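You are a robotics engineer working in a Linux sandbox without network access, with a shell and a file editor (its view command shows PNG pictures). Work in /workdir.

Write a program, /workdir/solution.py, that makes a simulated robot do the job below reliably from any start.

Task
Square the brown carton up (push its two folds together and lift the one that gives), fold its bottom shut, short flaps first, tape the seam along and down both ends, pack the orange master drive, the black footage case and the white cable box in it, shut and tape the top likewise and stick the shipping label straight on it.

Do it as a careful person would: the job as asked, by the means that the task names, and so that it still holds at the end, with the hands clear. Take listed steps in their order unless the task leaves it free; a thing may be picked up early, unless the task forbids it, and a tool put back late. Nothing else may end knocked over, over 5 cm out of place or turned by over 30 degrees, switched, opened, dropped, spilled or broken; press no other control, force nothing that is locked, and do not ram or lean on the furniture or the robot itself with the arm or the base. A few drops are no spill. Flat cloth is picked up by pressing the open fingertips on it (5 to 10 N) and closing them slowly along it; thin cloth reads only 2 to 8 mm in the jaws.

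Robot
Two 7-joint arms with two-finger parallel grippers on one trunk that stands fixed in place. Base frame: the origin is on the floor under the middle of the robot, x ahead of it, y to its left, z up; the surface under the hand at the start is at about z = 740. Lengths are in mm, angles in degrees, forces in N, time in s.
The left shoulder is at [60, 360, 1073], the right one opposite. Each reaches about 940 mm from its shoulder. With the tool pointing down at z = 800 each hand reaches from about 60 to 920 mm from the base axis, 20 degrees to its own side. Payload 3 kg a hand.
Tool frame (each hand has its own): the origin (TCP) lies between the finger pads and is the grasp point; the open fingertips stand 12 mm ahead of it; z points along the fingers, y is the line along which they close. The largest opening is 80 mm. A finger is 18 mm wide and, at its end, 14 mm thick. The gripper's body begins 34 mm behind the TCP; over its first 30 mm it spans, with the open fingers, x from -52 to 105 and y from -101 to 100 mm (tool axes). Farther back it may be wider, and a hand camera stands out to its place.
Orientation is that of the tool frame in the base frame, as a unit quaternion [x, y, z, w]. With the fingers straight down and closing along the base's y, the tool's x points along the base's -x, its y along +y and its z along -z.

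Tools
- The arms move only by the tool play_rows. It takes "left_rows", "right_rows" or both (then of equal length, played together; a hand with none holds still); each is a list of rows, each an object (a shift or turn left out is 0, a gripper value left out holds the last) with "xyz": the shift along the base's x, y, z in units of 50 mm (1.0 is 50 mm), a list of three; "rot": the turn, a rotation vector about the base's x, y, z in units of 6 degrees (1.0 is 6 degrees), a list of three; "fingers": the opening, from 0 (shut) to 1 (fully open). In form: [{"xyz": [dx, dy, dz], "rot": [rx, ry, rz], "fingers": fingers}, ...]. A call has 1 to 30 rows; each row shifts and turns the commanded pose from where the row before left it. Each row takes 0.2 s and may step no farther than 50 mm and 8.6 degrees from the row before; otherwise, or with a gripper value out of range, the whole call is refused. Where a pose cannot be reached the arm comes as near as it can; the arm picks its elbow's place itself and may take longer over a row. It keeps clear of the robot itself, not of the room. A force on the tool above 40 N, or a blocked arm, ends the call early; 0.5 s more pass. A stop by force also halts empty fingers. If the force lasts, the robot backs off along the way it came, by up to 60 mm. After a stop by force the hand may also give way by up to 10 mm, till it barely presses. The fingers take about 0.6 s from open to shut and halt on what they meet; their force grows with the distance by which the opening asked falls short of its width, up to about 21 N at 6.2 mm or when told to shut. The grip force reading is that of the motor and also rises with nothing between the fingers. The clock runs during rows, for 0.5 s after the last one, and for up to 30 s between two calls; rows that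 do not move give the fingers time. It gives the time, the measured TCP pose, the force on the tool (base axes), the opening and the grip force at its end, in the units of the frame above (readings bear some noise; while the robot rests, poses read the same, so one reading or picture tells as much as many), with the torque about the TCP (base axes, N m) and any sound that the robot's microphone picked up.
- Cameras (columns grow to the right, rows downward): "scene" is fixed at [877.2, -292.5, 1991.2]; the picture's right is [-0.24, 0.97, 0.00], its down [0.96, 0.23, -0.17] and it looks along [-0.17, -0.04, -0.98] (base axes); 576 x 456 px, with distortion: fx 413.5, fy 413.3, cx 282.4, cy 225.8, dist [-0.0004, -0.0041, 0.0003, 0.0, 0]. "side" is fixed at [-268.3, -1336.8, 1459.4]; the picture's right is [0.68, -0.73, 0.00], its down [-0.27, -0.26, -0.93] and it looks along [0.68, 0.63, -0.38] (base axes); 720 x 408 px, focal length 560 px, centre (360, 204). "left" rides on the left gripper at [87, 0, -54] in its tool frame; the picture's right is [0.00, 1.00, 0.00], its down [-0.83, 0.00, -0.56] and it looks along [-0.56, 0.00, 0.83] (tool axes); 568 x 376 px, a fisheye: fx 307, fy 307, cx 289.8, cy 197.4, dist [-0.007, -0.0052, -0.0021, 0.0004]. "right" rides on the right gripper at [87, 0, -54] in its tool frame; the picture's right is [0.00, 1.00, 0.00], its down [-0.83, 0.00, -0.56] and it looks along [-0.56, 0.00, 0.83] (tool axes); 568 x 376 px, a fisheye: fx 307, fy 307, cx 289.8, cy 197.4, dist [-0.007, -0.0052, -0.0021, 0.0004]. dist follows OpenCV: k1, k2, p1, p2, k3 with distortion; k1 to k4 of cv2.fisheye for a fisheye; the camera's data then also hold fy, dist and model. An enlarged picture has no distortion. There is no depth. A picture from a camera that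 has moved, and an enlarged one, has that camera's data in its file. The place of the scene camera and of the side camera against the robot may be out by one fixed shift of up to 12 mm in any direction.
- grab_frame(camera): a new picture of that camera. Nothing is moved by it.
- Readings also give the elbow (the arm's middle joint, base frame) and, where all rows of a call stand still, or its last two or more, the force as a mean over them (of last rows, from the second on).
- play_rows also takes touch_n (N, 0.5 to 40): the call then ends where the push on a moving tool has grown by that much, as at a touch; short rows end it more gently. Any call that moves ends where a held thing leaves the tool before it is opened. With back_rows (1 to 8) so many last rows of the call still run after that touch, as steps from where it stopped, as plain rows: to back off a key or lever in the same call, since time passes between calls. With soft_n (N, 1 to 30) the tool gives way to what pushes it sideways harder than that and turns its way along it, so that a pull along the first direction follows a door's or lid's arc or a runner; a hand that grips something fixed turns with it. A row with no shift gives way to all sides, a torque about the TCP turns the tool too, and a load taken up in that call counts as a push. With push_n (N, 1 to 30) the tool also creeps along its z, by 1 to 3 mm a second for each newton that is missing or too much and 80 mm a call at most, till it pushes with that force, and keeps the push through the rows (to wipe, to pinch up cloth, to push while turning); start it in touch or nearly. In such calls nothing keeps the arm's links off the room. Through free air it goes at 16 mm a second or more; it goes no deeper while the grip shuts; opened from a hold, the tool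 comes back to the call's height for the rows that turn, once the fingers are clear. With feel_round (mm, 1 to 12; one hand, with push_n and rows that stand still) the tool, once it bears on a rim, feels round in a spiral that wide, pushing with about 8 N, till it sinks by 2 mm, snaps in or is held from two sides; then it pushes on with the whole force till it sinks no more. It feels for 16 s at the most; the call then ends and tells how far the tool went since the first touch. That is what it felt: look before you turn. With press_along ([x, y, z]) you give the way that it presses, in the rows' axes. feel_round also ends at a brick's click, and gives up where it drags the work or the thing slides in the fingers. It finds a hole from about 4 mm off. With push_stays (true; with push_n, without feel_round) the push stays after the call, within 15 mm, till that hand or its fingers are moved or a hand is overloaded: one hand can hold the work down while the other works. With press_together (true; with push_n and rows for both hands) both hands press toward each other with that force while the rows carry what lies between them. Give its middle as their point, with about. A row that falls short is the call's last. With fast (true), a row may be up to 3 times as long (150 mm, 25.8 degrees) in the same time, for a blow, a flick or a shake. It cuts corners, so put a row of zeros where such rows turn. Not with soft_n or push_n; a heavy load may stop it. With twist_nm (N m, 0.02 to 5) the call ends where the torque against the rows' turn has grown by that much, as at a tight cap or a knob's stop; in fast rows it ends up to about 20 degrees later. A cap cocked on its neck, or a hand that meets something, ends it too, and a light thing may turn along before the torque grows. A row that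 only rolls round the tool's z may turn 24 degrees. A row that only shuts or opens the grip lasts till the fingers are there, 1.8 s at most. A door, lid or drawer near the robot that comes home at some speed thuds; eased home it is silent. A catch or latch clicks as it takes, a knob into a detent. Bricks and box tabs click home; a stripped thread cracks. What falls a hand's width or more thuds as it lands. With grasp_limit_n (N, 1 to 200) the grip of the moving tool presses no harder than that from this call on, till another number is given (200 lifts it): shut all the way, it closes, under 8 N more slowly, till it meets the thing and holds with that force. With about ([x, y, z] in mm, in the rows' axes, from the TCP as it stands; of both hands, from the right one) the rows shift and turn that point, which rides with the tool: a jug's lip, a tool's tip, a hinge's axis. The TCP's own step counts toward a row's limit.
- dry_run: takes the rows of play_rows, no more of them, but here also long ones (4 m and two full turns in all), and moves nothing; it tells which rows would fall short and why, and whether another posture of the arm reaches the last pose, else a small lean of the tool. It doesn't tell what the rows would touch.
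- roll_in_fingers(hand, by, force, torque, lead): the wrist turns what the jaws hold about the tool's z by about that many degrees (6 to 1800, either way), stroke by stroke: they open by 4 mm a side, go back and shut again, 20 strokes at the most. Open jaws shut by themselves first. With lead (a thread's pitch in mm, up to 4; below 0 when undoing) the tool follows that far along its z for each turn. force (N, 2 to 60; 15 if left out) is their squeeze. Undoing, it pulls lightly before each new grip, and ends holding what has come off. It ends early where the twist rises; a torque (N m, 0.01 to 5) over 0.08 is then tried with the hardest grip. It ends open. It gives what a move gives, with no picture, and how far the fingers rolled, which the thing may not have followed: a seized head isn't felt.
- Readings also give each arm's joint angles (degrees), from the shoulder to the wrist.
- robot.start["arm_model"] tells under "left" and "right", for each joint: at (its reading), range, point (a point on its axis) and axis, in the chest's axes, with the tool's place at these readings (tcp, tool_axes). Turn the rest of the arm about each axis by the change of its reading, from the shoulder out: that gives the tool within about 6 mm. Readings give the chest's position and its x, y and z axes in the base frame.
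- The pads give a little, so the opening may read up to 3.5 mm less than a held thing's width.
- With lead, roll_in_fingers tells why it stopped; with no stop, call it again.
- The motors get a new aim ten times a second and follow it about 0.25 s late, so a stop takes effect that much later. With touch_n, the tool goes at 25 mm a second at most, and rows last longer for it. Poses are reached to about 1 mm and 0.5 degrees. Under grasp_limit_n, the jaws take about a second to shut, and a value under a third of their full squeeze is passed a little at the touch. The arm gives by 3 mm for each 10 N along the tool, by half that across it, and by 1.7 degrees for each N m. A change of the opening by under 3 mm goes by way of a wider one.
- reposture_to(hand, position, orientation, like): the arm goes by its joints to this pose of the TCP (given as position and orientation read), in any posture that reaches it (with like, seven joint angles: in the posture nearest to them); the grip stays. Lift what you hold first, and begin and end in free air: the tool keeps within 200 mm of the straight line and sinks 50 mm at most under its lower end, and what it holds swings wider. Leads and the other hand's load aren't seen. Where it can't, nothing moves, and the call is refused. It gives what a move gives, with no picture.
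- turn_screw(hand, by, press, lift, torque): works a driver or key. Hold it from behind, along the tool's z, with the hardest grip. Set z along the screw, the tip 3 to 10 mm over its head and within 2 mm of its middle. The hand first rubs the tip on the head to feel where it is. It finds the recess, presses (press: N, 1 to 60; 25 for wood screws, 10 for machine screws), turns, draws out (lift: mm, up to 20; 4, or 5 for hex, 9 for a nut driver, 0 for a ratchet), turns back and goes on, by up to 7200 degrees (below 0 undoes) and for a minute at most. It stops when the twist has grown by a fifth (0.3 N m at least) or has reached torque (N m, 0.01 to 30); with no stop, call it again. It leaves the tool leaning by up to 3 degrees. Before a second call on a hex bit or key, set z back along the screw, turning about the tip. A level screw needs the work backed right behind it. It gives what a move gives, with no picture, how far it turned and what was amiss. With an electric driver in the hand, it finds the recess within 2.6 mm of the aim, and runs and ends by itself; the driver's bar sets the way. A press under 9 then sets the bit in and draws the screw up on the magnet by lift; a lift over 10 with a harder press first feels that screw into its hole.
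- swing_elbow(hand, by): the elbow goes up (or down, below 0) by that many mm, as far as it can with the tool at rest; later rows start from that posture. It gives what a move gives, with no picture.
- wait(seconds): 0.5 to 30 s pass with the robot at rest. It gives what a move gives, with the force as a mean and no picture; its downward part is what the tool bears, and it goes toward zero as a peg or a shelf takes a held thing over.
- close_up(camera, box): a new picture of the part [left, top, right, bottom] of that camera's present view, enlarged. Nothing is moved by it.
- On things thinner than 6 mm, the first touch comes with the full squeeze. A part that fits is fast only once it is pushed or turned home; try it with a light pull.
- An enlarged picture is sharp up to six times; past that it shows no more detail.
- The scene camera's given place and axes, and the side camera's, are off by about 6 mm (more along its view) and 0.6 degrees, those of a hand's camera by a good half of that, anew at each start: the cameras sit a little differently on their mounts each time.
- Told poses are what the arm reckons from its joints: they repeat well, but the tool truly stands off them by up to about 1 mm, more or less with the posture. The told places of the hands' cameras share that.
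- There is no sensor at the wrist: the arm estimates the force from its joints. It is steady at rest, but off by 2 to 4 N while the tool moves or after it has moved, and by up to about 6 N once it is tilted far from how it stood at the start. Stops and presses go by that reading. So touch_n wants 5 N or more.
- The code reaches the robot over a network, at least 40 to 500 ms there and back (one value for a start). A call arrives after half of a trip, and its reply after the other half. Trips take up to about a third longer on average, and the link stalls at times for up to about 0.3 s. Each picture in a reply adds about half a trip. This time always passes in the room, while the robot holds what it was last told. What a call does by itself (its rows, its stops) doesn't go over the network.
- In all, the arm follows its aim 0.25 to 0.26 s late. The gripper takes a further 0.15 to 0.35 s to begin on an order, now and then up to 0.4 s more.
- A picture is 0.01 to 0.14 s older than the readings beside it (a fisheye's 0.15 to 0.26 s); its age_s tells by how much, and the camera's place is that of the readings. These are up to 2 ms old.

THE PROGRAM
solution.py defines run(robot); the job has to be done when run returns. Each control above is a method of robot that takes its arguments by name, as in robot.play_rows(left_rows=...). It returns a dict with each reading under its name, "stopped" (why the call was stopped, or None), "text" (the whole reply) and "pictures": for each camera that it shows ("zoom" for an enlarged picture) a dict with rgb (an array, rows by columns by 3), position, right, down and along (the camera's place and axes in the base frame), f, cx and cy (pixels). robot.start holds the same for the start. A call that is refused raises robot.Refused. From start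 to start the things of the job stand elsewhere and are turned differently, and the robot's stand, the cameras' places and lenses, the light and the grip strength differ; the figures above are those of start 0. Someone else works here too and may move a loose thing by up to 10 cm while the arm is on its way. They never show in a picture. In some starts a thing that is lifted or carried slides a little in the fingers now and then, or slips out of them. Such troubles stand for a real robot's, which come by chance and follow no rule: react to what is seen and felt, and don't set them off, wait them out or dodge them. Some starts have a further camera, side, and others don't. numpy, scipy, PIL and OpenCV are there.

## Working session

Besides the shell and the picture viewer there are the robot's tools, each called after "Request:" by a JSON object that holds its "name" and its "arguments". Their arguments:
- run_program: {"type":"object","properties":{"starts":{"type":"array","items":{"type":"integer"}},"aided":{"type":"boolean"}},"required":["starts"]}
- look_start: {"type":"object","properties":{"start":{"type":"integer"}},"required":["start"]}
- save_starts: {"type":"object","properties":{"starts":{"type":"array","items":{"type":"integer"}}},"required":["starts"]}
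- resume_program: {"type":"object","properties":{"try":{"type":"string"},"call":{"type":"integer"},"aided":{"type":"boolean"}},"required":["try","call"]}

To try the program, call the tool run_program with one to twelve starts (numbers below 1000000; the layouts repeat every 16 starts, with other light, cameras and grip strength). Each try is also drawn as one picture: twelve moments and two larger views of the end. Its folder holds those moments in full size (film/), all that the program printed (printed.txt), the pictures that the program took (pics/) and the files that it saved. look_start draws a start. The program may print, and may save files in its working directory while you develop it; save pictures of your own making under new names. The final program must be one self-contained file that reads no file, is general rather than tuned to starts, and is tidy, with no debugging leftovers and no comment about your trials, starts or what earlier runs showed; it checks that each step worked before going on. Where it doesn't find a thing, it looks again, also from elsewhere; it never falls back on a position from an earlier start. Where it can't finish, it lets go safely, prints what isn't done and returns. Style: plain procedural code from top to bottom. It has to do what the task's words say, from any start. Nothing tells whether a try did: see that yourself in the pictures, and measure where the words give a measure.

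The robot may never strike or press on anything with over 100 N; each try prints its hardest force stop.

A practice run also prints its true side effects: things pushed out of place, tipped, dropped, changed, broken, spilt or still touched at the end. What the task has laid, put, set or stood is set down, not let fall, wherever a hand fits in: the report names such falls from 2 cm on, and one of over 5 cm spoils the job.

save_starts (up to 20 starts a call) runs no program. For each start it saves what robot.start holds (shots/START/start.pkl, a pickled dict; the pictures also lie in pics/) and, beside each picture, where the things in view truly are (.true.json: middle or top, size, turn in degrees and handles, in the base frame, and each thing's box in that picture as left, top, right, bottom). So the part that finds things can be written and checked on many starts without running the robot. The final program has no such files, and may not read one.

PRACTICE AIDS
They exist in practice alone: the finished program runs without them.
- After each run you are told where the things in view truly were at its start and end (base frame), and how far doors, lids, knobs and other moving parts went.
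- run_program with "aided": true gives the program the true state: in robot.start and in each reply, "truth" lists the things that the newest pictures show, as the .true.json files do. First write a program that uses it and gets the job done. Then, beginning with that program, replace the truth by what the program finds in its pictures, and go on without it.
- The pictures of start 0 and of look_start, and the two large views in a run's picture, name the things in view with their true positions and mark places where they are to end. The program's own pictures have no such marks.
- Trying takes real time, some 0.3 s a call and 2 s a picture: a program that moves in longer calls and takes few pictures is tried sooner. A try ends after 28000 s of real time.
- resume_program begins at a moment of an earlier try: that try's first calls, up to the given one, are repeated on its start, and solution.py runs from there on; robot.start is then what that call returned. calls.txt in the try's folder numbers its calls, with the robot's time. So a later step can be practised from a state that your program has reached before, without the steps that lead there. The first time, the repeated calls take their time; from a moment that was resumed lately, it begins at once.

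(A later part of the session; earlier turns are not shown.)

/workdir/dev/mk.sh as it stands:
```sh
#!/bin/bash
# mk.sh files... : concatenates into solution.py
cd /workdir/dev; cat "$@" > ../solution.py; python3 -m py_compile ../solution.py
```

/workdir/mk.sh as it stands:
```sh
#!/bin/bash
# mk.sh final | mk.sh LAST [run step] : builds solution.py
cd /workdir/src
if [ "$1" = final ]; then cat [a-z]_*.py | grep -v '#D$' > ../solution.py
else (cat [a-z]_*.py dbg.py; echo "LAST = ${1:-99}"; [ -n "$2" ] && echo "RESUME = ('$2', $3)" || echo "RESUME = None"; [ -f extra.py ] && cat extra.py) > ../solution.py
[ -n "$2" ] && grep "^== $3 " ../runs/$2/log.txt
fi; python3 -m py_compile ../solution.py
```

```bash
cd /workdir && cat src/g_pack.py src/h_label.py src/dbg.py
```

```text
# ---------------------------------------------------------------- packing

def holding(spot, top):
    """The left hand's pose on an item whose top is at that height. Its lean keeps the wrist above the carton's flaps."""
    return pose_at(spot, (10, 0, top - 1), rot(Y, 6) @ DOWN)


def item_grasp(name, spot, blocks):
    """The room that the better of the two grasps across an item's width leaves the hand, and that grasp."""
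    _, width, height = ITEMS[name]['size']
    poses = [holding((*spot[:2], yaw), ground(spot) + height)
             for yaw in wrap(spot[2] + 60, 180) - 60 + np.array([0, 180, -180]) if -165 < yaw < 65]
    return max(((min(clearance(hand_points(pose, width + 18), blocks), 15), pose) for pose in poses), key=lambda way: way[0])


def check_item(name):
    """Raises unless the left hand's camera shows the item at its spot, or a second search has borne that spot out."""
    spot = state['items'][name]
    match = likeness(name, look('left'), spot, item_top(name, spot), 10)
    dbg(f'   hand sees {match:.2f}')  #D
    if match < 0.56 and not near(spot, state['doubted'], 4, 4):
        state['doubted'] = spot
        raise Unfinished(f'the {name} is not where it was found')


def hover(name, pose, width):
    """Takes the left hand to just above the pose, and checks that the item is still there."""
    move(gate('left'), step=49, grip=width)
    swing_to('left', moved(pose, 260 * Z))
    go('left', moved(pose, 65 * Z), moved(pose, 60 * Z))
    check_item(name)


def overhead(pose):
    """The upright hand above the pose, high enough to carry an item over the flaps."""
    return vec(*pose[0][:2], CARRY_Z), pose[1] @ rot(Y, -4)


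def carry_item(name, start, *way):
    """Picks an item up, takes it along the way and sets it down by feel at the way's end."""
    _, width, height = ITEMS[name]['size']
    hover(name, start, width + 18)
    go('left', start, step=10)
    grasp('left', name, width, width + 12)
    state['lifted'].add(name)
    go('left', overhead(start), way[0], step=30, turn=6)
    note('over', 'l', q=True)  #D
    call('swing_elbow', hand='left', by=150)
    note('swung', 'l', q=True)  #D
    check_unmoved('carton')
    go('left', *way[1:-1], moved(way[-1], 14 * Z), step=9)
    note('low', 'l', q=True)  #D
    touch('left', (TABLE + height - 3 - measured('left')[0][2]) * Z)
    note('down', 'l')  #D
    fingers(width + 12, 'left')
    del state['held']['left']
    shift('left', 30 * Z, step=8)
    go('left', *way[-2::-1], step=15)


def drag_item(name, end, blocks):
    """Presses on an item with the shut fingers and slides it to the end spot."""
    start, height = state['items'][name], ITEMS[name]['size'][2]

    def press(spot, yaw, lean):
        return by_tips(at(spot, (ground(spot) + height + 9 * abs(sin(lean))) * Z), rot(Z, yaw) @ rot(Y, lean) @ DOWN)

    yaw, lean = max(((yaw, lean) for lean in (0, -12, 20, 35) for yaw in (0, -30, 30, -60, -90, 60, -120, -150)),
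                    key=lambda how: min(15, *(clearance(hand_points(press(spot, *how), 0), blocks) for spot in np.linspace(start, end, 3))))
    dbg('drag', name, start, end, yaw, lean)  #D
    first = press(start, yaw, lean)
    hover(name, first, 0)
    go('left', moved(first, 7 * Z), step=12)
    go('left', moved(first, -3.5 * Z), step=1)
    go('left', *(moved(press(spot, yaw, lean), -3.5 * Z) for spot in np.linspace(start, end, 5)), step=8)
    note('dragged', 'l')  #D
    shift('left', 200 * Z)


def move_item_aside(name, keep_off, standing=()):
    """Takes an item to the nearest place that is off the blocks and leaves room to grasp it; drags it if it is hemmed in."""
    start, (length, width, _) = state['items'][name], ITEMS[name]['size']
    blocks = obstacles(name) + list(standing)
    free, pose = item_grasp(name, start, blocks)

    def release(end):
        return moved(pose, vec(*(end - start)[:2], ground(end) - ground(start)))

    def room(end):
        rim = rim_points(end, length, width)
        if not on_table(rim - 15 * X).all() or np.linalg.norm(end[:2] - SHOULDER['left']) > 720:
            return -999
        at_end = min(item_grasp(name, end, blocks + keep_off)[0], clearance(rim, blocks + keep_off) - 5, 18)
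        if free > 4:
            return min(at_end, clearance(hand_points(release(end), width + 18), blocks))
        on_the_way = min(clearance(rim_points(spot, length, width), blocks) for spot in np.linspace(start, end, 5)[1:])
        return at_end + 3 * min(item_grasp(name, end, blocks)[0] - 10, on_the_way, 5) - 20 * max(ground(end) - ground(start), 0)

    end = max((start + (distance * cos(angle), distance * sin(angle), 0)
               for distance in range(25, 400 if free > 4 else 180, 20) for angle in range(0, 360, 20)), key=room)
    dbg('spot', name, start, end, round(free), round(room(end)))  #D
    require(room(end) > -30, f'there is no room for the {name}')
    if free > 4:
        carry_item(name, pose, overhead(release(end)), release(end))
    else:
        drag_item(name, end, blocks)
    state['items'][name] = end


def items_on(blocks):
    return [name for name, spot in state['items'].items() if clearance(rim_points(spot, *ITEMS[name]['size'][:2]), blocks) < 3]


def carton_block(spot):
    return spot, 2 * (HALF_LONG + CARD), 2 * (HALF_SHORT + CARD), ON_BOTTOM + LONG_CREASE + FLAP


def packing_spot():
    """The spot on the mat, nearest to the work spot, where the left hand reaches the carton's floor."""
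    def merit(spot):
        room = clearance(rim_points(*carton_block(spot)[:3]), fixtures())
        return min(room, 40) - 3 * max(np.linalg.norm(spot[:2] - SHOULDER['left']) - 735, 0) - np.linalg.norm(spot - work_spot()) / 20

    return max((vec(*at(state['mat'], (x, y, 0))[:2], 32) for x in range(-75, 70, 5) for y in range(-30, 120, 5)), key=merit)


def stack_base():
    return MAT + CARD + sum(item['size'][2] for name, item in ITEMS.items() if name not in state['items'])


def way_in(name):
    """The left hand's poses from above the carton down to the item's place on the stack."""
    spot = lengthwise()
    release = holding((*at(spot, -12 * Y)[:2], spot[2] - 90), stack_base() + ITEMS[name]['size'][2])
    entry = overhead(moved(release, rot(Z, spot[2]) @ (0, -5, 0)))
    return entry, moved(entry, -130 * Z), release


def is_packed(name):
    """Looks into the carton: the orange item shows by its colour, the others as more grey and less orange than before."""
    go('left', way_in(name)[0], step=49, may_stop=True)
    floor = [(x, y, MAT + 30) for x in range(-118, 119, 2) for y in range(-84, 85, 2)]
    colours = sample(look('left'), 'saturated', at(state['carton'], floor))
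    colours -= np.median(colours)
    orange, grey = 4 * np.sum(colours > 0.33), 4 * np.sum(colours < -0.17)
    dbg('   inside', orange, grey - orange - state['greyness'])  #D
    packed = orange > 1200 if ITEMS[name]['tone'] == 'warm' else grey - orange > state['greyness'] + 2000
    if packed:
        state['greyness'] = grey - orange
        del state['items'][name]
    return packed


def pack_item(name):
    """Stacks an item in the middle of the carton, where the short flaps swing clear of it."""
    target = packing_spot()
    if 'carry' in state['begun']:
        find_carton(standing_shape(ON_BOTTOM))
        move(gate('left'), {'left': moved(way_in(name)[0], 60 * Z)}, step=49, may_stop=True)
        if is_packed(name):
            return
    for _ in range(7):
        find_carton(standing_shape(ON_BOTTOM))
        find_label()
        find_items()
        spot = lengthwise()
        arrived = near(spot, target, 10, 8)
        route = [carton_block(step) for step in np.linspace(spot, target, 1 if arrived else 4)]
        free, pose = item_grasp(name, state['items'][name], obstacles(name) + route[-1:])
        in_the_way = ([] if arrived else items_on(route)) + ([] if free > 4 else [name])
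        if in_the_way:
            move_item_aside(in_the_way[0], route, route[:1])
        elif not arrived:
            slide_carton(ON_BOTTOM, target)
        else:
            state['begun'].add('carry')
            carry_item(name, pose, *way_in(name))
            return require(is_packed(name), f'the {name} does not show in the carton')
    raise Unfinished(f'there is no room to grasp the {name}')

# ---------------------------------------------------------------- labelling

LABEL_GRIP = rot(Y, -90) @ rot(Z, -90) @ DOWN


def label_pose(spot, x, y, z, pitch, in_hand=(-4, 0, 0)):
    """The left hand's pose that has the label's near edge at (x, y, z) of the spot and the label pitched down ahead."""
    axes = rot(Y, pitch) @ rot(Z, -in_hand[2])
    return pose_at(spot, vec(x, y, z) - axes @ (*in_hand[:2], 0), axes @ LABEL_GRIP)


def carry_label(*poses, **options):
    """Paper is too thin for the hand to feel surely, so a stop for its loss is passed over, and a look decides."""
    for pose in poses:
        require(any(go('left', pose, may_stop=True, **options) for _ in range(4)), 'the left hand was stopped')


def held_label_shape(droop):
    """The label in the fingers: its tab is held flat, and the rest hangs from it by the angle."""
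    length, width = LABEL_SIZE
    crease, rest = (LABEL_TAB - length / 2) * X, length - LABEL_TAB
    return [crease + (block(rest, width, 0) + rest / 2 * X) @ rot(Y, droop).T, crease + block(LABEL_TAB, width, 0) - LABEL_TAB / 2 * X]


def take_label():
    """Pinches the label's free end and peels it off the feeder. Gives the spot of its near edge in the fingers."""
    find_label()
    spot, edge = state['label'], -LABEL_SIZE[0] / 2
    move(gate('left'), step=49, grip=24)
    reposture('left', label_pose(spot, edge - 40, 0, LABEL_Z + 170, 45), (29, 35, -1, 111, -109, 21, 41))
    go('left', label_pose(spot, edge - 35, 0, LABEL_Z + 14, 45), step=25)
    go('left', label_pose(spot, edge - 10, 0, LABEL_Z + 9, 45), label_pose(spot, edge + 8, 0, LABEL_Z + 9, 45), step=5)
    note('under', 'l', q=True)  #D
    go('left', label_pose(spot, edge + LABEL_TAB * (1 - cos(45)), 0, LABEL_Z + LABEL_TAB * sin(45), 45), step=3, grip=14)
    grasp('left', 'label', 1, 24)
    dbg_label()  #D
    carry_label(label_pose(spot, edge - 40, 0, LABEL_Z + 75, 45), label_pose(spot, edge - 105, 0, LABEL_Z + 115, 30), step=8)
    note('peeled', 'l', q=True)  #D
    position, rotation = measured('left')
    axes = rotation @ LABEL_GRIP.T
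    view = look_closer(look(), position + 53 * axes[:, 0], 110)
    view = dict(view, position=(view['position'] - position) @ axes, axes=axes.T @ view['axes'])
    guesses = [(53 * cos(yaw), 53 * sin(yaw), yaw, droop) for yaw in range(-20, 21, 4) for droop in (10, 20, 30)]
    seen, contrast = fit_outline(view, 'bright', held_label_shape, guesses, (4, 1.5))
    dbg('in hand', seen, contrast); dbg_label()  #D
    require(contrast > 0.15, 'the label is not in the hand')
    return (*at(seen, edge * X)[:2], seen[2])


def lay_label(spot, top):
    """Lays the label on the spot, far end first, and pins that end with the right hand while the left one lets go."""
    in_hand, far, rest = take_label(), LABEL_SIZE[0] / 2, LABEL_SIZE[0] - LABEL_TAB

    def held(slope, pitch, back=0, up=0):
        """The label's far end on the carton, its tab pitched and the rest sloping by these angles."""
        return label_pose(spot, far - rest * cos(slope) - LABEL_TAB * cos(pitch) - back, 0,
                          top + rest * sin(slope) + LABEL_TAB * sin(pitch) + up, pitch, in_hand)

    carry_label(held(45, 30, up=50), step=20)
    check_unmoved('carton')
    carry_label(held(45, 30, up=8), step=20)
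    carry_label(held(45, 30), held(30, 37), held(15, 44), held(0, 50), step=3, turn=2)
    note('laid', 'l', q=True); dbg_label()  #D
    pin = pose_at(spot, *by_tips(vec(far - 14, -15, top + 7), rot(Y, 10) @ rot(X, 45) @ rot(Z, -90) @ DOWN))
    move(gate('right'), {'right': moved(pin, vec(0, -80, 80))}, {'right': moved(pin, 15 * Z)}, grip=0)
    go('right', moved(pin, -3 * Z), step=3)
    note('tacked'); dbg_label()  #D
    carry_label(held(0, 50), grip=9)
    del state['held']['left']
    carry_label(held(0, 50, 20, 20), step=2)
    note('released'); dbg_label()  #D
    shift('left', vec(-20, 70, 100), may_stop=True)
    shift('right', 70 * Z)
    move(gate('left'), step=49, may_stop=True)


def press_label(spot, top):
    """Presses the label down with the right hand's fingertips, from end to end."""
    def dab(x, height):
        return pose_at(spot, *by_tips(vec(x, 0, top + height), DOWN))

    places = np.linspace(1, -1, 7) * (LABEL_SIZE[0] / 2 - 12)
    go('right', dab(places[0], 50), dab(places[0], 12), grip=30)
    go('right', *(dab(x, height) for x in places for height in (8, -3.5, -3.5, -3.5, 8)), step=4)
    shift('right', 150 * Z)


def stick_label():
    """Sticks the label lengthwise on one top flap, with the carton where the left wrist passes the right shoulder."""
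    def place():
        return vec(*at(lengthwise(), 43 * Y)[:2], lengthwise()[2])

    shut, top = standing_shape(ON_BOTTOM, 90, 90), ON_BOTTOM + LONG_CREASE + CARD / 2
    find_carton(shut)
    if state['carton'][0] < 535:
        shove_carton(ON_BOTTOM, vec(min(state['mat'][0] + 55, 590), min(work_spot()[1], -280), 0))
        find_carton(shut)
    lay_label(place(), top)
    press_label(place(), top)
    find_carton(shut)
    view = look_closer(look(), at(place(), top * Z), 100)
    match, turn = max((likeness('label', view, place() + (0, 0, turn), top, 30), turn) for turn in range(-20, 21))
    dbg('label match', round(match, 2), turn); dbg_label()  #D
    require(match > 0.5 and abs(turn) < 6, 'the label is not straight on the carton')


# ================= development aids
import pickle, os, time
np.set_printoptions(precision=1, suppress=True, linewidth=220)
D = {'truth': {}, 'fresh': set(), 'base': 0, 'n': 0, 'fits': 0, 't0': time.time()}
def fm(v, n=0): return ','.join(f'{x:.{n}f}' for x in v)
def dbg(*a):
    with open('log.txt', 'a') as f: print(*a, file=f)
def dbg_reply(control, r):
    D['n'] += 1
    if r.get('truth'):
        D['fresh'] = {t['name'] for t in r['truth']}
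        for t in r['truth']:
            D['truth'][t['name']] = t
            if 'carton' not in t['name'] and 'centre' in t:
                was = D.setdefault('was', {}).setdefault(t['name'], (t['centre'], D['n'])); d = np.subtract(t['centre'], was[0])
                inhand = any(np.linalg.norm(np.subtract(r.get(h + '_position', state['reply'][h + '_position']), t['centre'])) < 70 for h in state['held'])
                if np.linalg.norm(d) > 3.5 and not inhand: dbg(f"   [{was[1]}-{D['n']}] SHIFTED {t['name']} by {fm(d)} to {fm(t['centre'])} yaw {t.get('yaw')} tilt {t.get('tilt')}")
                D['was'][t['name']] = (t['centre'] if np.linalg.norm(d) > 3.5 else was[0], D['n'])
    for h in SIDE:
        q = r.get(h + '_joint angles'); flip = q is not None and abs(q[2]) > 85
        if flip and not D.get('flip' + h): dbg(f"   [{D['n']}] FLIP {h} q{fm(q)} at {fm(r[h + '_position'])}")
        if q is not None: D['flip' + h] = flip
    extra = {k: v for k, v in r.items() if not k.startswith(('left_', 'right_', 'chest', 'left joints', 'right joints', 'stop', 'hardest press')) and k not in ('text', 'time', 'truth', 'pictures') and not (k == 'heard' and not v.replace('rip', '').strip(', '))}
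    if extra and control not in ('grab_frame', 'close_up'): dbg(f"   [{D['n']}] extra", str(extra)[:230])
    if r.get('stopped') and 'changed by as much' not in r['stopped']: dbg(f"   [{D['n']}] STOP", r['stopped'][:120])
def tstr():
    T = D['truth']
    s = ' '.join(''.join(w[0] for w in n.split()[2:4]) + f"{T[n]['now']:.0f}" for n in sorted(D['fresh']) if 'now' in T[n] and 'carton' in n and abs(T[n]['now']) > 2.5 and n.split()[2:] not in (['back', 'wall'], ['left', 'wall']))
    return s
def note(tag, hands='lr', q=False):
    r = state['reply']; out = f"[{D['n']}] {tag}"
    for h in hands:
        h = {'l': 'left', 'r': 'right'}[h]
        p, R = measured(h); e = Rotation.from_matrix(R @ state['aim'][h][1].T).magnitude() * 57.3; d = p - state['aim'][h][0]
        out += f" |{h[0]} {fm(p)}" + (f" d{fm(d)}" if np.abs(d).max() > 1.5 else '') + (f" e{e:.1f}" if e > .8 else '') + f" F{fm(force(h))}" + (f" o{opening(h):.0f}" if 0.5 < opening(h) < 79 else '')
        if q: out += ' q' + fm(r[h + '_joint angles'])
    n = state['heard'].count('rip')
    dbg(out, tstr(), f'rip{n}' if n and 'right' in state['held'] else '')
def dbg_fit(view, shape, v, c):
    im = np.ascontiguousarray(view['rgb'][..., ::-1])
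    for p in shape(*v[3:]): cv2.polylines(im, [(cv2.convexHull(project(view, at(v, p)).astype(np.float32)) * 16).astype(np.int32)], True, (255, 255, 0), 1, cv2.LINE_AA, 4)
    cv2.putText(im, f"{D['n']} {c:.2f}", (5, 25), 0, .8, (255, 0, 255), 2)
    cv2.imwrite(f"fit{D['n']:03d}.jpg", im); D['view'] = view
def true_carton():
    T = D['truth']; F = D['fresh']
    for a, b in (('brown carton', 'brown carton back wall'), ('brown carton left wall', 'brown carton right wall')):
        if a in F and b in F: return (np.array(T[a]['centre']) + T[b]['centre']) / 2
def dbg_carton(view, shape, fit, cs):
    t = true_carton(); T = D['truth']; dbg_fit(view, shape, fit, max(cs))
    s = f" err {fm(fit[:2] - t[:2], 1)} z{t[2]:.0f}" if t is not None else ''
    if 'brown carton' in D['fresh']: s += f" yaw {T['brown carton']['yaw']}"
    for n in ITEMS:
        if n in D['fresh'] and n not in state['items']: s += f" {n[:2]}:{fm(within(fit, T[n]['centre']))}/{wrap(T[n]['yaw'] - fit[2], 180):.0f}"
    dbg(f"[{D['n']}] carton {fm(fit, 1)} c{fm(cs, 2)}" + s, tstr())
def dbg_bared(n):
    if n > 3: dbg(f"   [{D['n']}] bared", n)
def dbg_item(name, spot, c):
    t = D['truth'].get(name) if name in D['fresh'] else None
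    dbg(f"   {name[:5]} {fm(spot)} c{c:.2f}" + (f" err {fm(spot[:2] - t['centre'][:2], 1)},{wrap(spot[2] - t['yaw'] - 90, 180):.0f}" if t else ''))
def dbg_step(number, name):
    if RESUME and not D.get('resumed'):
        if number < RESUME[1]: return False
        saved, n = pickle.load(open(f'/workdir/runs/{RESUME[0]}/state{number}.pkl', 'rb'))
        state.update({k: v for k, v in saved.items() if k != 'lifted' or isinstance(v, set)}); D['n'] = n; D['resumed'] = True; state.setdefault('overview', 'scene')
    if number > LAST + 1: return False
    pickle.dump(({k: v for k, v in state.items() if k != 'robot'}, D['n']), open(f'state{number}.pkl', 'wb'))
    dbg(f"== {number} {name} [call {D['n']}] t={state['reply'].get('time')} real={time.time() - D['t0']:.0f}")
    return number <= LAST
def dbg_crash(tag):
    import traceback, sys
    dbg(f"{tag} [{D['n']}]", repr(sys.exc_info()[1])[:200], ' < '.join(f'{f.name}:{f.lineno}' for f in traceback.extract_tb(sys.exc_info()[2])[::-1]))
    note('then', q=True); call('grab_frame', camera='side' if 'side' in state['robot'].start.get('pictures', {'side': 0}) else 'scene')
def dbg_label():
    call('close_up', camera='side', box=[200, 60, 520, 300]) if 'side' in D.setdefault('cams', state['robot'].start.get('pictures', {})) else call('grab_frame', camera='scene')
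    t = D['truth'].get('shipping label')
    if t and 'shipping label' in D['fresh']: dbg('   label', {k: v for k, v in t.items() if k not in ('name', 'box', 'size', 'boxes')}, 'in carton', within(lengthwise(), t['centre']), round(wrap(t['yaw'] + 90 - lengthwise()[2], 180), 1))
def dbg_low(tag, value, usual):
    if value < usual: dbg(f"   [{D['n']}] LOW {tag} {value:.2f}")
def dbg_true(name):
    t = D['truth'].get(name) if name in D['fresh'] else None
    return f"true {fm(t['centre'])} yaw {t.get('yaw')} tilt {t.get('tilt')}" if t else ''
def dbg_side():
    if 'side' in D.setdefault('cams', state['robot'].start.get('pictures', {})) or RESUME:
        try: v = look('side'); cv2.imwrite(f"side{D['n']:03d}.jpg", look_closer(v, vec(620, -450, 880), 300)['rgb'][..., ::-1])
        except state['robot'].Refused: pass
DETAIL = False
def dbg_gun(say=True):
    if not DETAIL: return ''
    if say: look('right')
    t = D['truth'].get('red tape gun')
    if 'red tape gun' not in D['fresh']: return ''
    p, R = measured('right'); c, h = ((np.array(v) - p) @ R @ DOWN for v in (t['centre'], t['handles'][0]))
    s = f"g{fm(c)} a{np.degrees(np.arctan2(*(c - h)[1::-1])) - 10.3:.0f},{np.degrees(np.arctan2(*(c - h)[2::-2])):.0f}"
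    if say: dbg('  ', s)
    return s
def dbg_roller(stages, options, gun_pose, spot, top, reach):
    for st in stages:
        n = len(state['heard']); x, z, lean = st[:3]
        go('right', gun_pose(*st), **options); r = state['reply']
        p, R = measured('right'); g = within(spot, p + R @ DOWN.T @ reach) - top * Z
        if options['step'] < 20 or st is stages[-1]:
            dbg(f"[{D['n']}] {x - np.sign(x) * 123.6 * (abs(x) > 90):.0f},{z},{lean} d{g[0] - x:.1f},{g[2] - z:.1f} F{fm((force('right') @ rot(Z, spot[2]))[::2])} T{(vec(*r['right_wrist_torque']) @ rot(Z, spot[2]))[1]:.2f} o{opening('right'):.1f}", dbg_gun(False), 'b' + fm(within(spot, D['truth']['brown carton']['centre'])[:1]) if 'brown carton' in D['fresh'] else '', state['heard'][n:])
```

```bash
cd /workdir && cat tools/guns.py && cat tools/mock.py && cat dev/extra_drop.py && cat tools/sum.sh && cat tools/slips.py && ls runs | tail -30
```

```text
"""guns.py runs... : refits every logged dropped gun"""
import sys,re; sys.path.insert(0,'/workdir/tools'); args=sys.argv[1:]
exec(open('/workdir/tools/pics.py').read())
def dbg(*a): print(*a)
ims=[]
def dbg_fit(*a): pass
for run in args:
    load_state(run); log=open(f'/workdir/runs/{run}/log.txt').read()
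    off=len(open(f'/workdir/runs/{run}/calls.txt').readlines())-max(map(int,re.findall(r'\[(?:call )?(\d+)\]',log))) if run.startswith('049') else 0
    for n,old in re.findall(r'\[(\d+)\] gun (\S+)',log):
        n=int(n)+off; v=by_call(run,n); D['n']=f'{run} {n} was {old}'
        c=v['position']+v['axes']@((v['rgb'].shape[1]/2-v['cx'])/v['f'],(v['rgb'].shape[0]/2-v['cy'])/v['f'],1)*1; d=c-v['position']; c=v['position']+d*(GUN_Z-v['position'][2])/d[2]
        h,_=find_patches(v,'crimson',[(0,0,131,27)],c,150)
        _,spot,st=fit_gun(v,h,STANCES); im=np.ascontiguousarray(v['rgb'][...,::-1])
        for p in (HANDLE+block(131,24,-14,11),[ROLL+(54*cos(a),54*sin(a),z) for a in range(0,360,20) for z in(-24,24)],[ROLLER+(12*cos(a),12*sin(a),z) for a in range(0,360,30) for z in(-24,24)]):
            cv2.polylines(im,[cv2.convexHull(project(v,at(spot,gun_points(st,p))).astype(np.int32))],True,(255,255,0),2)
        cv2.putText(im,f'{n} {st[0]}',(5,40),0,1.4,(255,0,255),3); ims.append(cv2.resize(im,(330,270)))
while len(ims)%4: ims.append(ims[0]*0)
cv2.imwrite('/workdir/pics/m.png',np.vstack([np.hstack(ims[i:i+4]) for i in range(0,len(ims),4)]))
"""runs the steps on a kinematic stand-in: finds python errors and reach problems"""
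import sys,os,pickle; sys.path.insert(0,'/workdir/tools')
import kin, layouts
os.makedirs('/tmp/mock',exist_ok=True); os.chdir('/tmp/mock')
exec(open('/workdir/solution.py').read())
class Robot:
    class Refused(Exception): pass
    def __init__(s):
        s.q={h:kin.A[h]['at'].copy() for h in SIDE}; s.c={h:kin.fk(h,s.q[h]) for h in SIDE}; s.o=dict.fromkeys(SIDE,80); s.t=0; s.start=s.reply(); s.said=set()
    def reply(s):
        r={'stopped':None,'time':round(s.t)}
        for h in SIDE: r.update({h+'_position':s.c[h][0],h+'_orientation':Rotation.from_matrix(s.c[h][1]).as_quat(),h+'_wrist_force':[0,0,0],h+'_wrist_torque':[0,0,0],h+'_opening':s.o[h],h+'_joint angles':s.q[h]})
        return r
    def bad(s,h,what):
        f=sys._getframe()
        while f.f_code.co_name in('bad','play_rows','reposture_to','call','move','go','shift','touch','reposture','roller','fingers'): f=f.f_back
        k=(h,D['step'])
        if k not in s.said: s.said.add(k); print(f"   {D['step']} {f.f_code.co_name}:{f.f_lineno} {h} {what} at {fm(s.c[h][0])} q {fm(s.q[h])}")
    def play_rows(s,**k):
        for h in SIDE:
            for row in k.get(h+'_rows',[]):
                p,R=s.c[h]; assert np.linalg.norm(row['xyz'])<=1.0001 and np.linalg.norm(row['rot'])*6<=8.6
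                s.c[h]=(p+np.array(row['xyz'])*50,Rotation.from_rotvec(np.array(row['rot'])*6,degrees=True).as_matrix()@R)
                if 'fingers' in row: s.o[h]=row['fingers']*80; assert 0<=row['fingers']<=1
                s.q[h],ok=kin.ik(h,*s.c[h],s.q[h],centre=0.15,it=8)
                if not ok: s.q[h],ok=kin.ik(h,*s.c[h],s.q[h],it=30)
                if not ok: s.bad(h,'unreachable')
                if 'gun' in state and D['step'] not in(6,7,8) and s.c[h][0][2]<1000 and not(D['step'] in(4,10) and h=='right' and s.c[h][1][2,2]<-.9) and not(D['step']==11 and h=='left'):
                    for what,B in(('feeder',fixtures()[:2]),('gun',fixtures()[2:]*('right' not in state['held'])),('items',item_blocks()*(D['step']>1))):
                        c=clearance(hand_points(s.c[h],s.o[h]),B)
                        if c<8:
                            f=sys._getframe()
                            while f.f_code.co_name in('play_rows','call','move','go','shift','touch','roller','fingers'): f=f.f_back
                            k2=f"{D['step']} {f.f_code.co_name}:{f.f_lineno} {h[0]} {what}"; CL[k2]=min(CL.get(k2,99),round(c))
        s.t+=0.7+0.2*len(k.get('left_rows') or k['right_rows']); return s.reply()
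    def reposture_to(s,hand,position,orientation,like):
        s.c[hand]=(np.array(position),Rotation.from_quat(orientation).as_matrix()); s.q[hand],ok=kin.ik(hand,*s.c[hand],like,it=100); s.t+=2
        if not ok: s.bad(hand,'no posture')
        return s.reply()
    def swing_elbow(s,**k): return s.reply()
    def grab_frame(s,camera):
        p,R=s.c.get(camera,(vec(880,-290,1940),DOWN))
        return {'pictures':{camera:dict(rgb=NOISE,position=p+R@(87,0,-54),right=R@Y,down=R@(-.83,0,-.56),along=R@(-.56,0,.83),f=307,cx=284,cy=188)}}
    def close_up(s,camera,box): return {'pictures':{'zoom':s.grab_frame(camera)['pictures'][camera]}}
NOISE=np.random.randint(0,255,(376,568,3),np.uint8)
def require(c,t): pass
def nothing(*a,**k): pass
dbg_label=check_item=check_unmoved=dbg_inside=dbg_fit=nothing
def find_gun(): park(); return READY
find_label=find_items=find_flat_carton=find_gun
def dbg(*a):
    if a[0] in('drag','spot') or 'CRASH' in a[0] or VERBOSE: print('  ',*a)
def dbg_step(n,name): D['step']=n; return n in STEPSET or n==0
_drag=drag_flat_carton
def drag_flat_carton(route): _drag(route); state['carton']=route[-1]; print('   flat drag')
def find_carton(*shapes): park(); state['skew']=0; return True
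def look_round():
    state['overview']='scene'
    T=layouts.load(L); sp=lambda n,a:vec(*T[n]['centre'][:2],T[n]['yaw']+a); park()
    state['mat']=m=sp('green packing mat',90); state['label']=sp('shipping label',90)
    state['gun']=vec(*at(m,(-24,-371,0))[:2],11); c=sp('brown carton',0); state['carton']=vec(*at(c,(85,0,0))[:2],c[2])
    for n in ITEMS: state['items'][n]=sp(n,90); state['prints'][n]=state['prints']['label']=NOISE[:49,:49,0].astype(np.float32)
    print(L,'work',work_spot(),'pack',packing_spot(),round(np.linalg.norm(packing_spot()[:2]-SHOULDER['left'])))
STEPS[0]=('look',look_round)
VERBOSE='-v' in sys.argv
STEPSET=eval(sys.argv[2]) if len(sys.argv)>2 else range(99)
for L in eval(sys.argv[1]):
    CL={}; r=Robot(); run(r); CL and print('   close',CL)
print('sim time',round(r.t))
def drop_test(kind):
    ready_gun(); take_gun()
    p = vec(*state['gun'][:2], 0)
    if kind == 'mirror':
        go('right', (p + (0, 0, 1000), rot(X, 80) @ DOWN), (p + (0, -10, 850), rot(X, 130) @ DOWN), may_stop=True)
    else:
        axes = np.column_stack([-Z, X, -Y])
        go('right', (p + (-20, 30, 1060), axes @ DOWN), (p + (10, 30, 980), rot(Y, -kind) @ axes @ DOWN), may_stop=True)
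    note('drop', 'r', q=True); fingers(80, 'right', may_stop=True); let_go(); dbg_side()
def tape_test(middle):
    find_carton(standing_shape(middle, 90, SPRUNG_ANGLE))
    while KINDS:
        drop_test(KINDS.pop(0))
    ready_gun(); dbg_side()
KINDS = ['mirror', 60]
STEPS[4] = ('test', tape_test, ON_FLAPS)
#!/bin/bash
# sum.sh [run number] [extra grep]: troubles and last step of each start of a run
cd /workdir; n=${1:-$(ls runs | sort -V | tail -1 | cut -d_ -f1)}
for d in $(ls -d runs/${n}_* | sort -V); do echo "## $d $(grep '^==' $d/log.txt | tail -1)"; grep -E "STOP|CRASH|RETRY|extra \{'[^h]|thud|crack${2:+|$2}" $d/log.txt | cut -c1-210; done; date +%T
import glob,re,sys
for f in sorted(glob.glob('/workdir/runs/%s*/log.txt'%(sys.argv[1] if len(sys.argv)>1 else '0[4-9]'))):
    L=open(f).read().split('\n')
    for i,l in enumerate(L):
        m=re.match(r"RETRY \[(\d+)\].*in row (\d+) \((.).*held thing left.*go:\d+ < (\w+):\d+ < (\w+)",l)
        if m and m[3]=='r':
            g=next((x for x in L[i:i+40] if '] gun ' in x),'')
            print(f.split('/')[3],m[1],'row',m[2],m[4],re.search(r'\|r (\S+)',L[i+1])[1],g[10:36])
055_start105
055_start106
055_start107
055_start108
055_start109
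060_start103
060_start107
061_start103
062_start110
062_start111
062_start112
062_start113
062_start114
062_start115
062_start116
062_start117
062_start118
062_start119
063_start109
063_start114
063_start120
063_start121
063_start122
063_start123
063_start124
063_start125
063_start126
063_start127
063_start128
063_start129
```

```bash
cd /workdir && tail -40 runs/063_start123/log.txt | cut -c1-230; ls runs/063_start123 | head -80; cat tools/kin.py; cat tools/pics.py
```

```text
[411] then |l 442,-338,867 F-2,3,6 o76 q62,51,3,76,-42,39,80 |r 577,-531,1089 F4,-2,2 q-41,42,18,65,26,133,26 bb90 bt87 fb90 ft86 lt94 rb90 rt93 rw88 
   [410-416] SHIFTED red tape gun by 34,228,-282 to 596,-428,821 yaw -16.0 tilt 90
[421] carton 509.3,-312.5,21.3,-2.8 c0.25,0.28 yaw -159.0 or:-2,-12,758/-0 bl:-1,-12,781/-0 wh:-1,-12,809/-0 
   [421] LOW handle 0.36
[422] gun -90:531,-408,-22 c0.22 90:622,-443,-12 c0.20 -90:617,-441,-13 c0.19 
fetch (-90, -50) 0 40 -29
RETRY [426] Unfinished('the hand met something on its way to the tape gun') require:116 < feel_down_to:1087 < fetch_gun:1120 < ready_gun:1172 < tape_seam:1296 < succeeds:1621
[426] then |l 150,740,1120 F-1,1,-2 q-76,-30,-1,141,-1,69,-1 |r 579,-428,855 F4,-2,2 q-24,37,16,98,-1,85,14 bt53 fb90 ft53 lb90 lt94 rb90 rt93 
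[436] carton 508.6,-312.1,21.3,-2.9 c0.25,0.28 yaw -159.0 or:-2,-11,758/-0 bl:-1,-11,781/-0 wh:-1,-11,809/1 
   [436] LOW handle 0.36
[437] gun -90:531,-409,-22 c0.22 90:621,-443,-12 c0.20 -90:618,-441,-13 c0.19 
fetch (-90, -50) 0 40 -28
   [440-441] SHIFTED orange master drive by -3,2,0 to 510,-322,758 yaw -158.0 tilt 0
RETRY [441] Unfinished('the hand met something on its way to the tape gun') require:116 < feel_down_to:1087 < fetch_gun:1120 < ready_gun:1172 < tape_seam:1296 < succeeds:1621
[441] then |l 151,740,1120 F-0,1,-1 q-76,-30,-0,141,-0,69,-2 |r 579,-429,851 F3,-2,0 q-25,38,17,98,-1,84,14 bt53 fb90 ft53 lb90 lt94 rb90 rt93 
   [442-443] SHIFTED white cable box by -3,2,0 to 511,-322,809 yaw -158.0 tilt 0
[451] carton 507.7,-310.6,21.9,-2.6 c0.26,0.28 yaw -158.0 or:-2,-11,758/0 bl:-0,-12,781/0 wh:-1,-12,809/0 
   [451] LOW handle 0.36
[452] gun -90:531,-409,-22 c0.22 90:622,-443,-12 c0.20 -90:618,-441,-13 c0.19 
fetch (-90, -50) 0 40 -26
   [455-456] SHIFTED black footage case by -3,2,0 to 511,-322,781 yaw -158.0 tilt 0
   [455-456] SHIFTED red tape gun by -5,1,-1 to 591,-427,820 yaw -16.0 tilt 90
RETRY [456] Unfinished('the hand met something on its way to the tape gun') require:116 < feel_down_to:1087 < fetch_gun:1120 < ready_gun:1172 < tape_seam:1296 < succeeds:1621
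[456] then |l 150,740,1120 F-1,1,-2 q-75,-30,-1,141,-1,69,-1 |r 580,-428,842 F4,-2,2 q-24,38,16,99,-1,83,14 bt53 fb90 ft53 lb90 lt94 rb90 rt93 
[466] carton 507.7,-310.3,22.3,-2.8 c0.25,0.28 yaw -158.0 or:-2,-11,758/-0 bl:-1,-12,781/-0 wh:-1,-11,809/-0 
[467] gun -90:547,-422,-12 c0.24 -90:517,-405,-21 c0.21 90:567,-429,-10 c0.19 
fetch (-90, 21) 0 30 1
[472] grasp |r 640,-441,830 F3,-1,2 o55 bb90 bt53 fb90 ft53 lb90 lt94 rt93 
   [475] extra {'right hand out of reach, approached as far as the arm can': 'row 8 (row 8: the arm is stretched; short by 14.0 mm and 4.0 degrees)'}
RETRY [475] Unfinished('right hand out of reach, approached as far as the arm can') require:116 < move:171 < go:177 < fetch_gun:1124 < ready_gun:1172 < tape_seam:1296 < succeeds:1621
[475] then |l 150,740,1120 F0,1,-2 q-76,-30,-1,141,-0,69,-1 |r 610,-630,985 F3,-3,-4 o54 q-21,67,-12,27,4,136,-69 bt53 fb90 ft54 lt94 rb90 rt93 rw88 
   [477] extra {'right hand out of reach, approached as far as the arm can': 'row 1 (row 1: the arm is stretched; short by 9.0 mm and 0.0 degrees)'}
[490] carton 507.5,-310.2,22.1,-2.8 c0.26,0.28 yaw -158.0 or:-2,-11,758/-0 bl:-1,-12,781/-0 wh:-1,-11,809/-0 
[491] gun -90:548,-429,-7 c0.25 90:565,-433,-6 c0.21 -90:511,-413,-17 c0.19 
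fetch (-90, 21) 0 30 -2
[496] grasp |r 643,-440,830 F4,-3,2 o55 bb90 bt53 fb90 ft53 lb90 lt94 rt93 
   [499] extra {'right hand out of reach, approached as far as the arm can': 'row 8 (row 8: the arm is stretched; short by 14.0 mm and 4.0 degrees)'}
RETRY [499] Unfinished('right hand out of reach, approached as far as the arm can') require:116 < move:171 < go:177 < fetch_gun:1124 < ready_gun:1172 < tape_seam:1296 < succeeds:1621
[499] then |l 151,740,1120 F-1,1,-2 q-75,-30,-2,141,-1,69,-1 |r 610,-630,985 F4,-1,-3 o54 q-21,66,-12,27,4,136,-69 bt53 fb90 ft54 lt94 rb90 rt93 rw88 
   [501] extra {'right hand out of reach, approached as far as the arm can': 'row 1 (row 1: the arm is stretched; short by 9.0 mm and 0.0 degrees)'}
calls.txt
film
film.png
fit004.jpg
fit020.jpg
fit021.jpg
fit022.jpg
fit023.jpg
fit024.jpg
fit025.jpg
fit026.jpg
fit050.jpg
fit051.jpg
fit067.jpg
fit068.jpg
fit086.jpg
fit097.jpg
fit114.jpg
fit115.jpg
fit116.jpg
fit139.jpg
fit140.jpg
fit156.jpg
fit202.jpg
fit218.jpg
fit240.jpg
fit241.jpg
fit242.jpg
fit243.jpg
fit244.jpg
fit245.jpg
fit256.jpg
fit257.jpg
fit258.jpg
fit259.jpg
fit260.jpg
fit280.jpg
fit281.jpg
fit282.jpg
fit283.jpg
fit303.jpg
fit304.jpg
fit305.jpg
fit317.jpg
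fit318.jpg
fit319.jpg
fit339.jpg
fit350.jpg
fit368.jpg
fit379.jpg
fit396.jpg
fit397.jpg
fit398.jpg
fit421.jpg
fit422.jpg
fit436.jpg
fit437.jpg
fit451.jpg
fit452.jpg
fit466.jpg
fit467.jpg
fit490.jpg
fit491.jpg
log.txt
pics
printed.txt
solution.py
state0.pkl
state1.pkl
state10.pkl
state2.pkl
state3.pkl
state4.pkl
state5.pkl
state6.pkl
state7.pkl
state8.pkl
state9.pkl
import numpy as np, pickle
from scipy.spatial.transform import Rotation as Rot
from scipy.optimize import least_squares
np.set_printoptions(precision=0, suppress=True, linewidth=200)
M=pickle.load(open('/workdir/shots/0/start.pkl','rb'))['arm_model']
X,Y,Z=np.eye(3); DOWN=np.diag([-1.,1,-1])
def V(*a): return np.array(a,float)
def unit(v): v=np.asarray(v,float); return v/np.linalg.norm(v)
def rot(a,deg):
    a=unit(a); t=np.radians(deg); K=np.array([[0,-a[2],a[1]],[a[2],0,-a[0]],[-a[1],a[0],0]])
    return np.eye(3)+np.sin(t)*K+(1-np.cos(t))*K@K
def frame(z,x):
    z=unit(z); x=np.asarray(x,float); x=unit(x-z*(x@z)); return np.column_stack([x,np.cross(z,x),z])
A={h:{k:np.array(v,float) for k,v in M[h].items()} for h in M}
def fk(h,q,full=False):
    m=A[h]; R=np.eye(3); t=V(0,0,1073); P=[];W=[]
    for i in range(7):
        P.append(R@m['point'][i]+t); W.append(R@m['axis'][i])
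        Ri=rot(m['axis'][i],q[i]-m['at'][i]); t=t+R@(m['point'][i]-Ri@m['point'][i]); R=R@Ri
    p=R@m['tcp']+t; Rt=R@m['tool_axes'].T
    return (p,Rt,np.array(P),np.array(W)) if full else (p,Rt)
def margin(h,q):
    r=A[h]['range']; return float(np.min(np.minimum(q-r[:,0],r[:,1]-q)))
def ik(h,p,R,q0,centre=0.0,it=60):
    q=np.array(q0,float); r=A[h]['range']; mid=r.mean(1); half=(r[:,1]-r[:,0])/2
    for k in range(it):
        pp,RR,P,W=fk(h,q,True)
        e=np.r_[(p-pp)/300,Rot.from_matrix(R@RR.T).as_rotvec()]
        if np.linalg.norm(e)<1e-4 and (k>it*0.6 or not centre): break
        J=np.vstack([np.cross(W,pp-P).T/300,W.T])
        for _ in range(2):
            d=np.linalg.lstsq(J,e,rcond=None)[0]; J[:,((q>=r[:,1])&(d>0))|((q<=r[:,0])&(d<0))]=0
        Ji=J.T@np.linalg.inv(J@J.T+1e-4*np.eye(6)); d=Ji@e
        if centre and k<it*0.6: d+=(np.eye(7)-Ji@J)@(-centre*((q-mid)/half)**5-np.eye(7)[2]*np.radians(q[2])*0.15)
        d*=min(1,0.3/max(np.abs(d).max(),1e-9))
        q=np.clip(q+np.degrees(d),r[:,0],r[:,1])
    return q,np.linalg.norm(e)<3e-3
def solutions(h,p,R,n=30,seed=0):
    rs=np.random.RandomState(seed); r=A[h]['range']; out=[]
    for i in range(n):
        q,ok=ik(h,p,R,A[h]['at'] if i==0 else rs.uniform(r[:,0],r[:,1])*[.6,.7,.6,1,1,1,1],centre=0.5,it=100)
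        if ok and all(np.abs(q-o).max()>25 for o in out): out.append(q)
    return sorted(out,key=lambda q:-margin(h,q))
def follow(h,poses,q0,centre=0.15):
    """densely follow poses from q0; gives joint list at the poses and least margin (or None)"""
    q=np.array(q0,float); out=[]; worst=1e9; p0,R0=fk(h,q)
    for p,R in poses:
        w=Rot.from_matrix(R@R0.T).as_rotvec(); n=int(max(np.linalg.norm(p-p0)/25,np.linalg.norm(w)*57.3/6))+1
        for i in range(1,n+1):
            q,ok=ik(h,p0+(p-p0)*i/n,Rot.from_rotvec(w*i/n).as_matrix()@R0,q,centre=centre,it=12)
            if not ok: return out,None
            worst=min(worst,margin(h,q))
        out.append(q); p0,R0=p,R
    return out,worst
"""loads a run's pictures as views of the solution"""
import json,glob,os,pickle,sys
os.makedirs('/tmp/mock',exist_ok=True); os.chdir('/tmp/mock')
exec(open('/workdir/solution.py').read())
def load_state(run,n=None):
    f=sorted(glob.glob(f'/workdir/runs/{run}/state*.pkl'),key=os.path.getmtime)[-1] if n is None else f'/workdir/runs/{run}/state{n}.pkl'
    state.update(pickle.load(open(f,'rb'))[0])
def pic(run,n):
    f=glob.glob(f'/workdir/runs/{run}/pics/{n:03d}_*.png')[0]; c=json.load(open(f[:-4]+'.json')); c['position']=np.array(c['position']); c['rgb']=cv2.imread(f)[...,::-1]
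    return as_view(c,state['correction'] if c['position'][2]>1600 else np.zeros(6))
def names(run): return [os.path.basename(f)[:-4] for f in sorted(glob.glob(f'/workdir/runs/{run}/pics/*.png'))]
def by_call(run,n):
    """the newest picture taken up to call n"""
    k=sum(l.split()[-1] in('grab_frame','close_up') for l in open(f'/workdir/runs/{run}/calls.txt').readlines()[n:])
    return pic(run,int([x for x in names(run) if not x.startswith('000')][-k-1][:3]))
def recalibrate(run):
    """mat and camera correction of a run of the final build, from its pictures"""
    state['correction']=np.zeros(6); ns=[int(n[:3]) for n in names(run) if not n.startswith('000')]
    def mat(v):
        s=find_patches(v,'green',[(0,0,*MAT_SIZE)],vec(600,-200,MAT),400,range(-12,13,2),grain=8)[0]; state['mat']=fit_outline(v,'green',lambda:[block(*MAT_SIZE,MAT)],s,(8,4))[0]
    mat(pic(run,ns[0])); R=rot(X,80)@rot(Z,-90)@DOWN; S=[]
    for n,(x,y,z) in zip(ns[1:],((500,-120,1050),(680,-120,900),(680,120,1050),(500,120,880),(590,0,860),(590,0,1080))):
        v=pic(run,n); p=vec(x,state['mat'][1]+y,z); px=find_fingers(v,p,R)
        if px is not None: S.append((v,p+R@FINGER_FACE,px))
    state['correction']=camera_correction(S); mat(pic(run,ns[7])); return len(S)
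```

```bash
cd /workdir && cp -r src src_063b && ./mk.sh 99 && time python3 tools/mock.py "[0,3,9,11,13]" 2>&1 | tail -30; python3 tools/slips.py
```

```text
0 work [ 595.  -222.    14.5] pack [ 567. -172.   32.] 735
   spot black footage case [659. 233.  -4.] [651.2 277.3  -4. ] -16 30
   drag black footage case [659. 233.  -4.] [651.2 277.3  -4. ] -30 0
Done: the carton is packed, taped and labelled.
   close {'1 open_carton:884 l feeder': 4, '1 open_carton:885 l feeder': 4, '1 open_carton:887 l feeder': 6, '5 roll:965 l feeder': 3, '5 roll:965 l items': 3, '5 roll:965 r gun': 4}
3 work [ 595.  -190.    17.6] pack [ 570. -165.   32.] 732
   flat drag
   spot white cable box [407. 177.   9.] [426.2 193.1   9. ] 2 30
   drag white cable box [407. 177.   9.] [426.2 193.1   9. ] 0 0
Done: the carton is packed, taped and labelled.
   close {'2 roll:965 l feeder': 3, '5 roll:965 l feeder': -7, '5 roll:961 l feeder': -3, '5 roll:965 l items': 3, '5 roll:966 l feeder': 3, '11 roll:954 r gun': 2, '11 roll:957 r gun': 2, '11 roll:958 r gun': 2, '11 roll:961 r gun': 2, '11 roll:965 r gun': 6}
9 work [ 595.  -295.     6.9] pack [ 500. -225.   32.] 732
   spot orange master drive [ 420. -108.  215.] [427.8 -63.7 215. ] 15 15
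   flat drag
   spot orange master drive [427.8 -63.7 215. ] [435.6 -19.4 215. ] 15 15
   spot black footage case [624. 120. 207.] [646.5 159.  207. ] -16 30
   drag black footage case [624. 120. 207.] [646.5 159.  207. ] -60 0
Done: the carton is packed, taped and labelled.
   close {'2 roll:965 l feeder': 3, '5 roll:965 l feeder': -23, '5 roll:961 l feeder': -17, '5 roll:966 l feeder': -5, '9 fold_short_flaps:1052 l feeder': 6, '9 fold_short_flaps:1053 l feeder': 6, '9 fold_short_flaps:1055 l feeder': 6}
11 work [ 595.  -279.     8.6] pack [ 510. -219.   32.] 733
   spot white cable box [531.  87. 210.] [508.5 126.  210. ] -7 30
   drag white cable box [531.  87. 210.] [508.5 126.  210. ] 0 0
Done: the carton is packed, taped and labelled.
   close {'1 open_carton:884 l feeder': 2, '1 open_carton:885 l feeder': 2, '1 open_carton:887 l feeder': 4, '2 roll:965 l feeder': 3, '5 roll:965 l feeder': -13, '5 roll:961 l feeder': -13, '5 roll:966 l feeder': -7, '9 fold_short_flaps:1052 l feeder': 6, '9 fold_short_flaps:1053 l feeder': 6, '9 fold_short_flaps:1055 l feeder': 6}
13 work [ 565.  -270.    10.1] pack [ 530. -205.   32.] 735
   flat drag
Done: the carton is packed, taped and labelled.
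   close {'2 roll:965 l feeder': 3, '5 roll:965 l feeder': -22, '5 roll:954 l feeder': -2, '5 roll:954 r gun': 5, '5 roll:957 l feeder': -3, '5 roll:957 r gun': 6, '5 roll:958 l feeder': -3, '5 roll:958 r gun': 7, '5 roll:961 l feeder': -22, '5 roll:966 l feeder': -14}
sim time 941
040_start25 187 row 26 roller 671,-351,1159 
041_start25 461 row 8 put_back 543,-675,827 
041_start31 352 row 8 take_gun 582,-593,919 
041_start42 144 row 8 take_gun 568,-529,911 
047_start25 433 row 8 take_gun 531,-696,930 0:512,-728,18 c0.46 -90:50
047_start25 638 row 2 roller 540,-701,1097 
047_start27 127 row 8 take_gun 532,-670,924 0:515,-687,13 c0.46 90:516
047_start27 339 row 1 put_back 540,-666,1050 
047_start31 148 row 3 shift 584,-504,1132 -90:690,-469,203 c0.64 90:
052_start31 143 row 21 flip_gun 531,-585,1062 -90:366,-520,-57 c0.15 0:4
053_start25 211 row 8 put_back 530,-691,828 0:520,-706,17 c0.33 -90:56
053_start31 127 row 8 take_gun 578,-591,912 0:572,-604,12 c0.33 -90:56
053_start42 390 row 9 take_gun 563,-527,950 0:551,-553,15 c0.30 -90:54
062_start112 401 row 8 take_gun 607,-577,922 0:608,-604,18 c0.31 -90:60
062_start112 465 row 8 put_back 622,-577,847 0:606,-606,23 c0.31 -90:60
063_start109 469 row 1 put_back 482,-648,1048 0:471,-687,29 c0.28 -90:46
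063_start120 372 row 11 take_gun 560,-541,1009 0:556,-592,23 c0.33 -90:54
063_start123 129 row 3 roller 548,-660,1102 0:519,-742,24 c0.32 -90:50
063_start123 411 row 16 roller 577,-531,1089 -90:531,-408,-22 c0.22 90:
real	1m0.794s
user	1m0.313s
sys	0m0.570s
```

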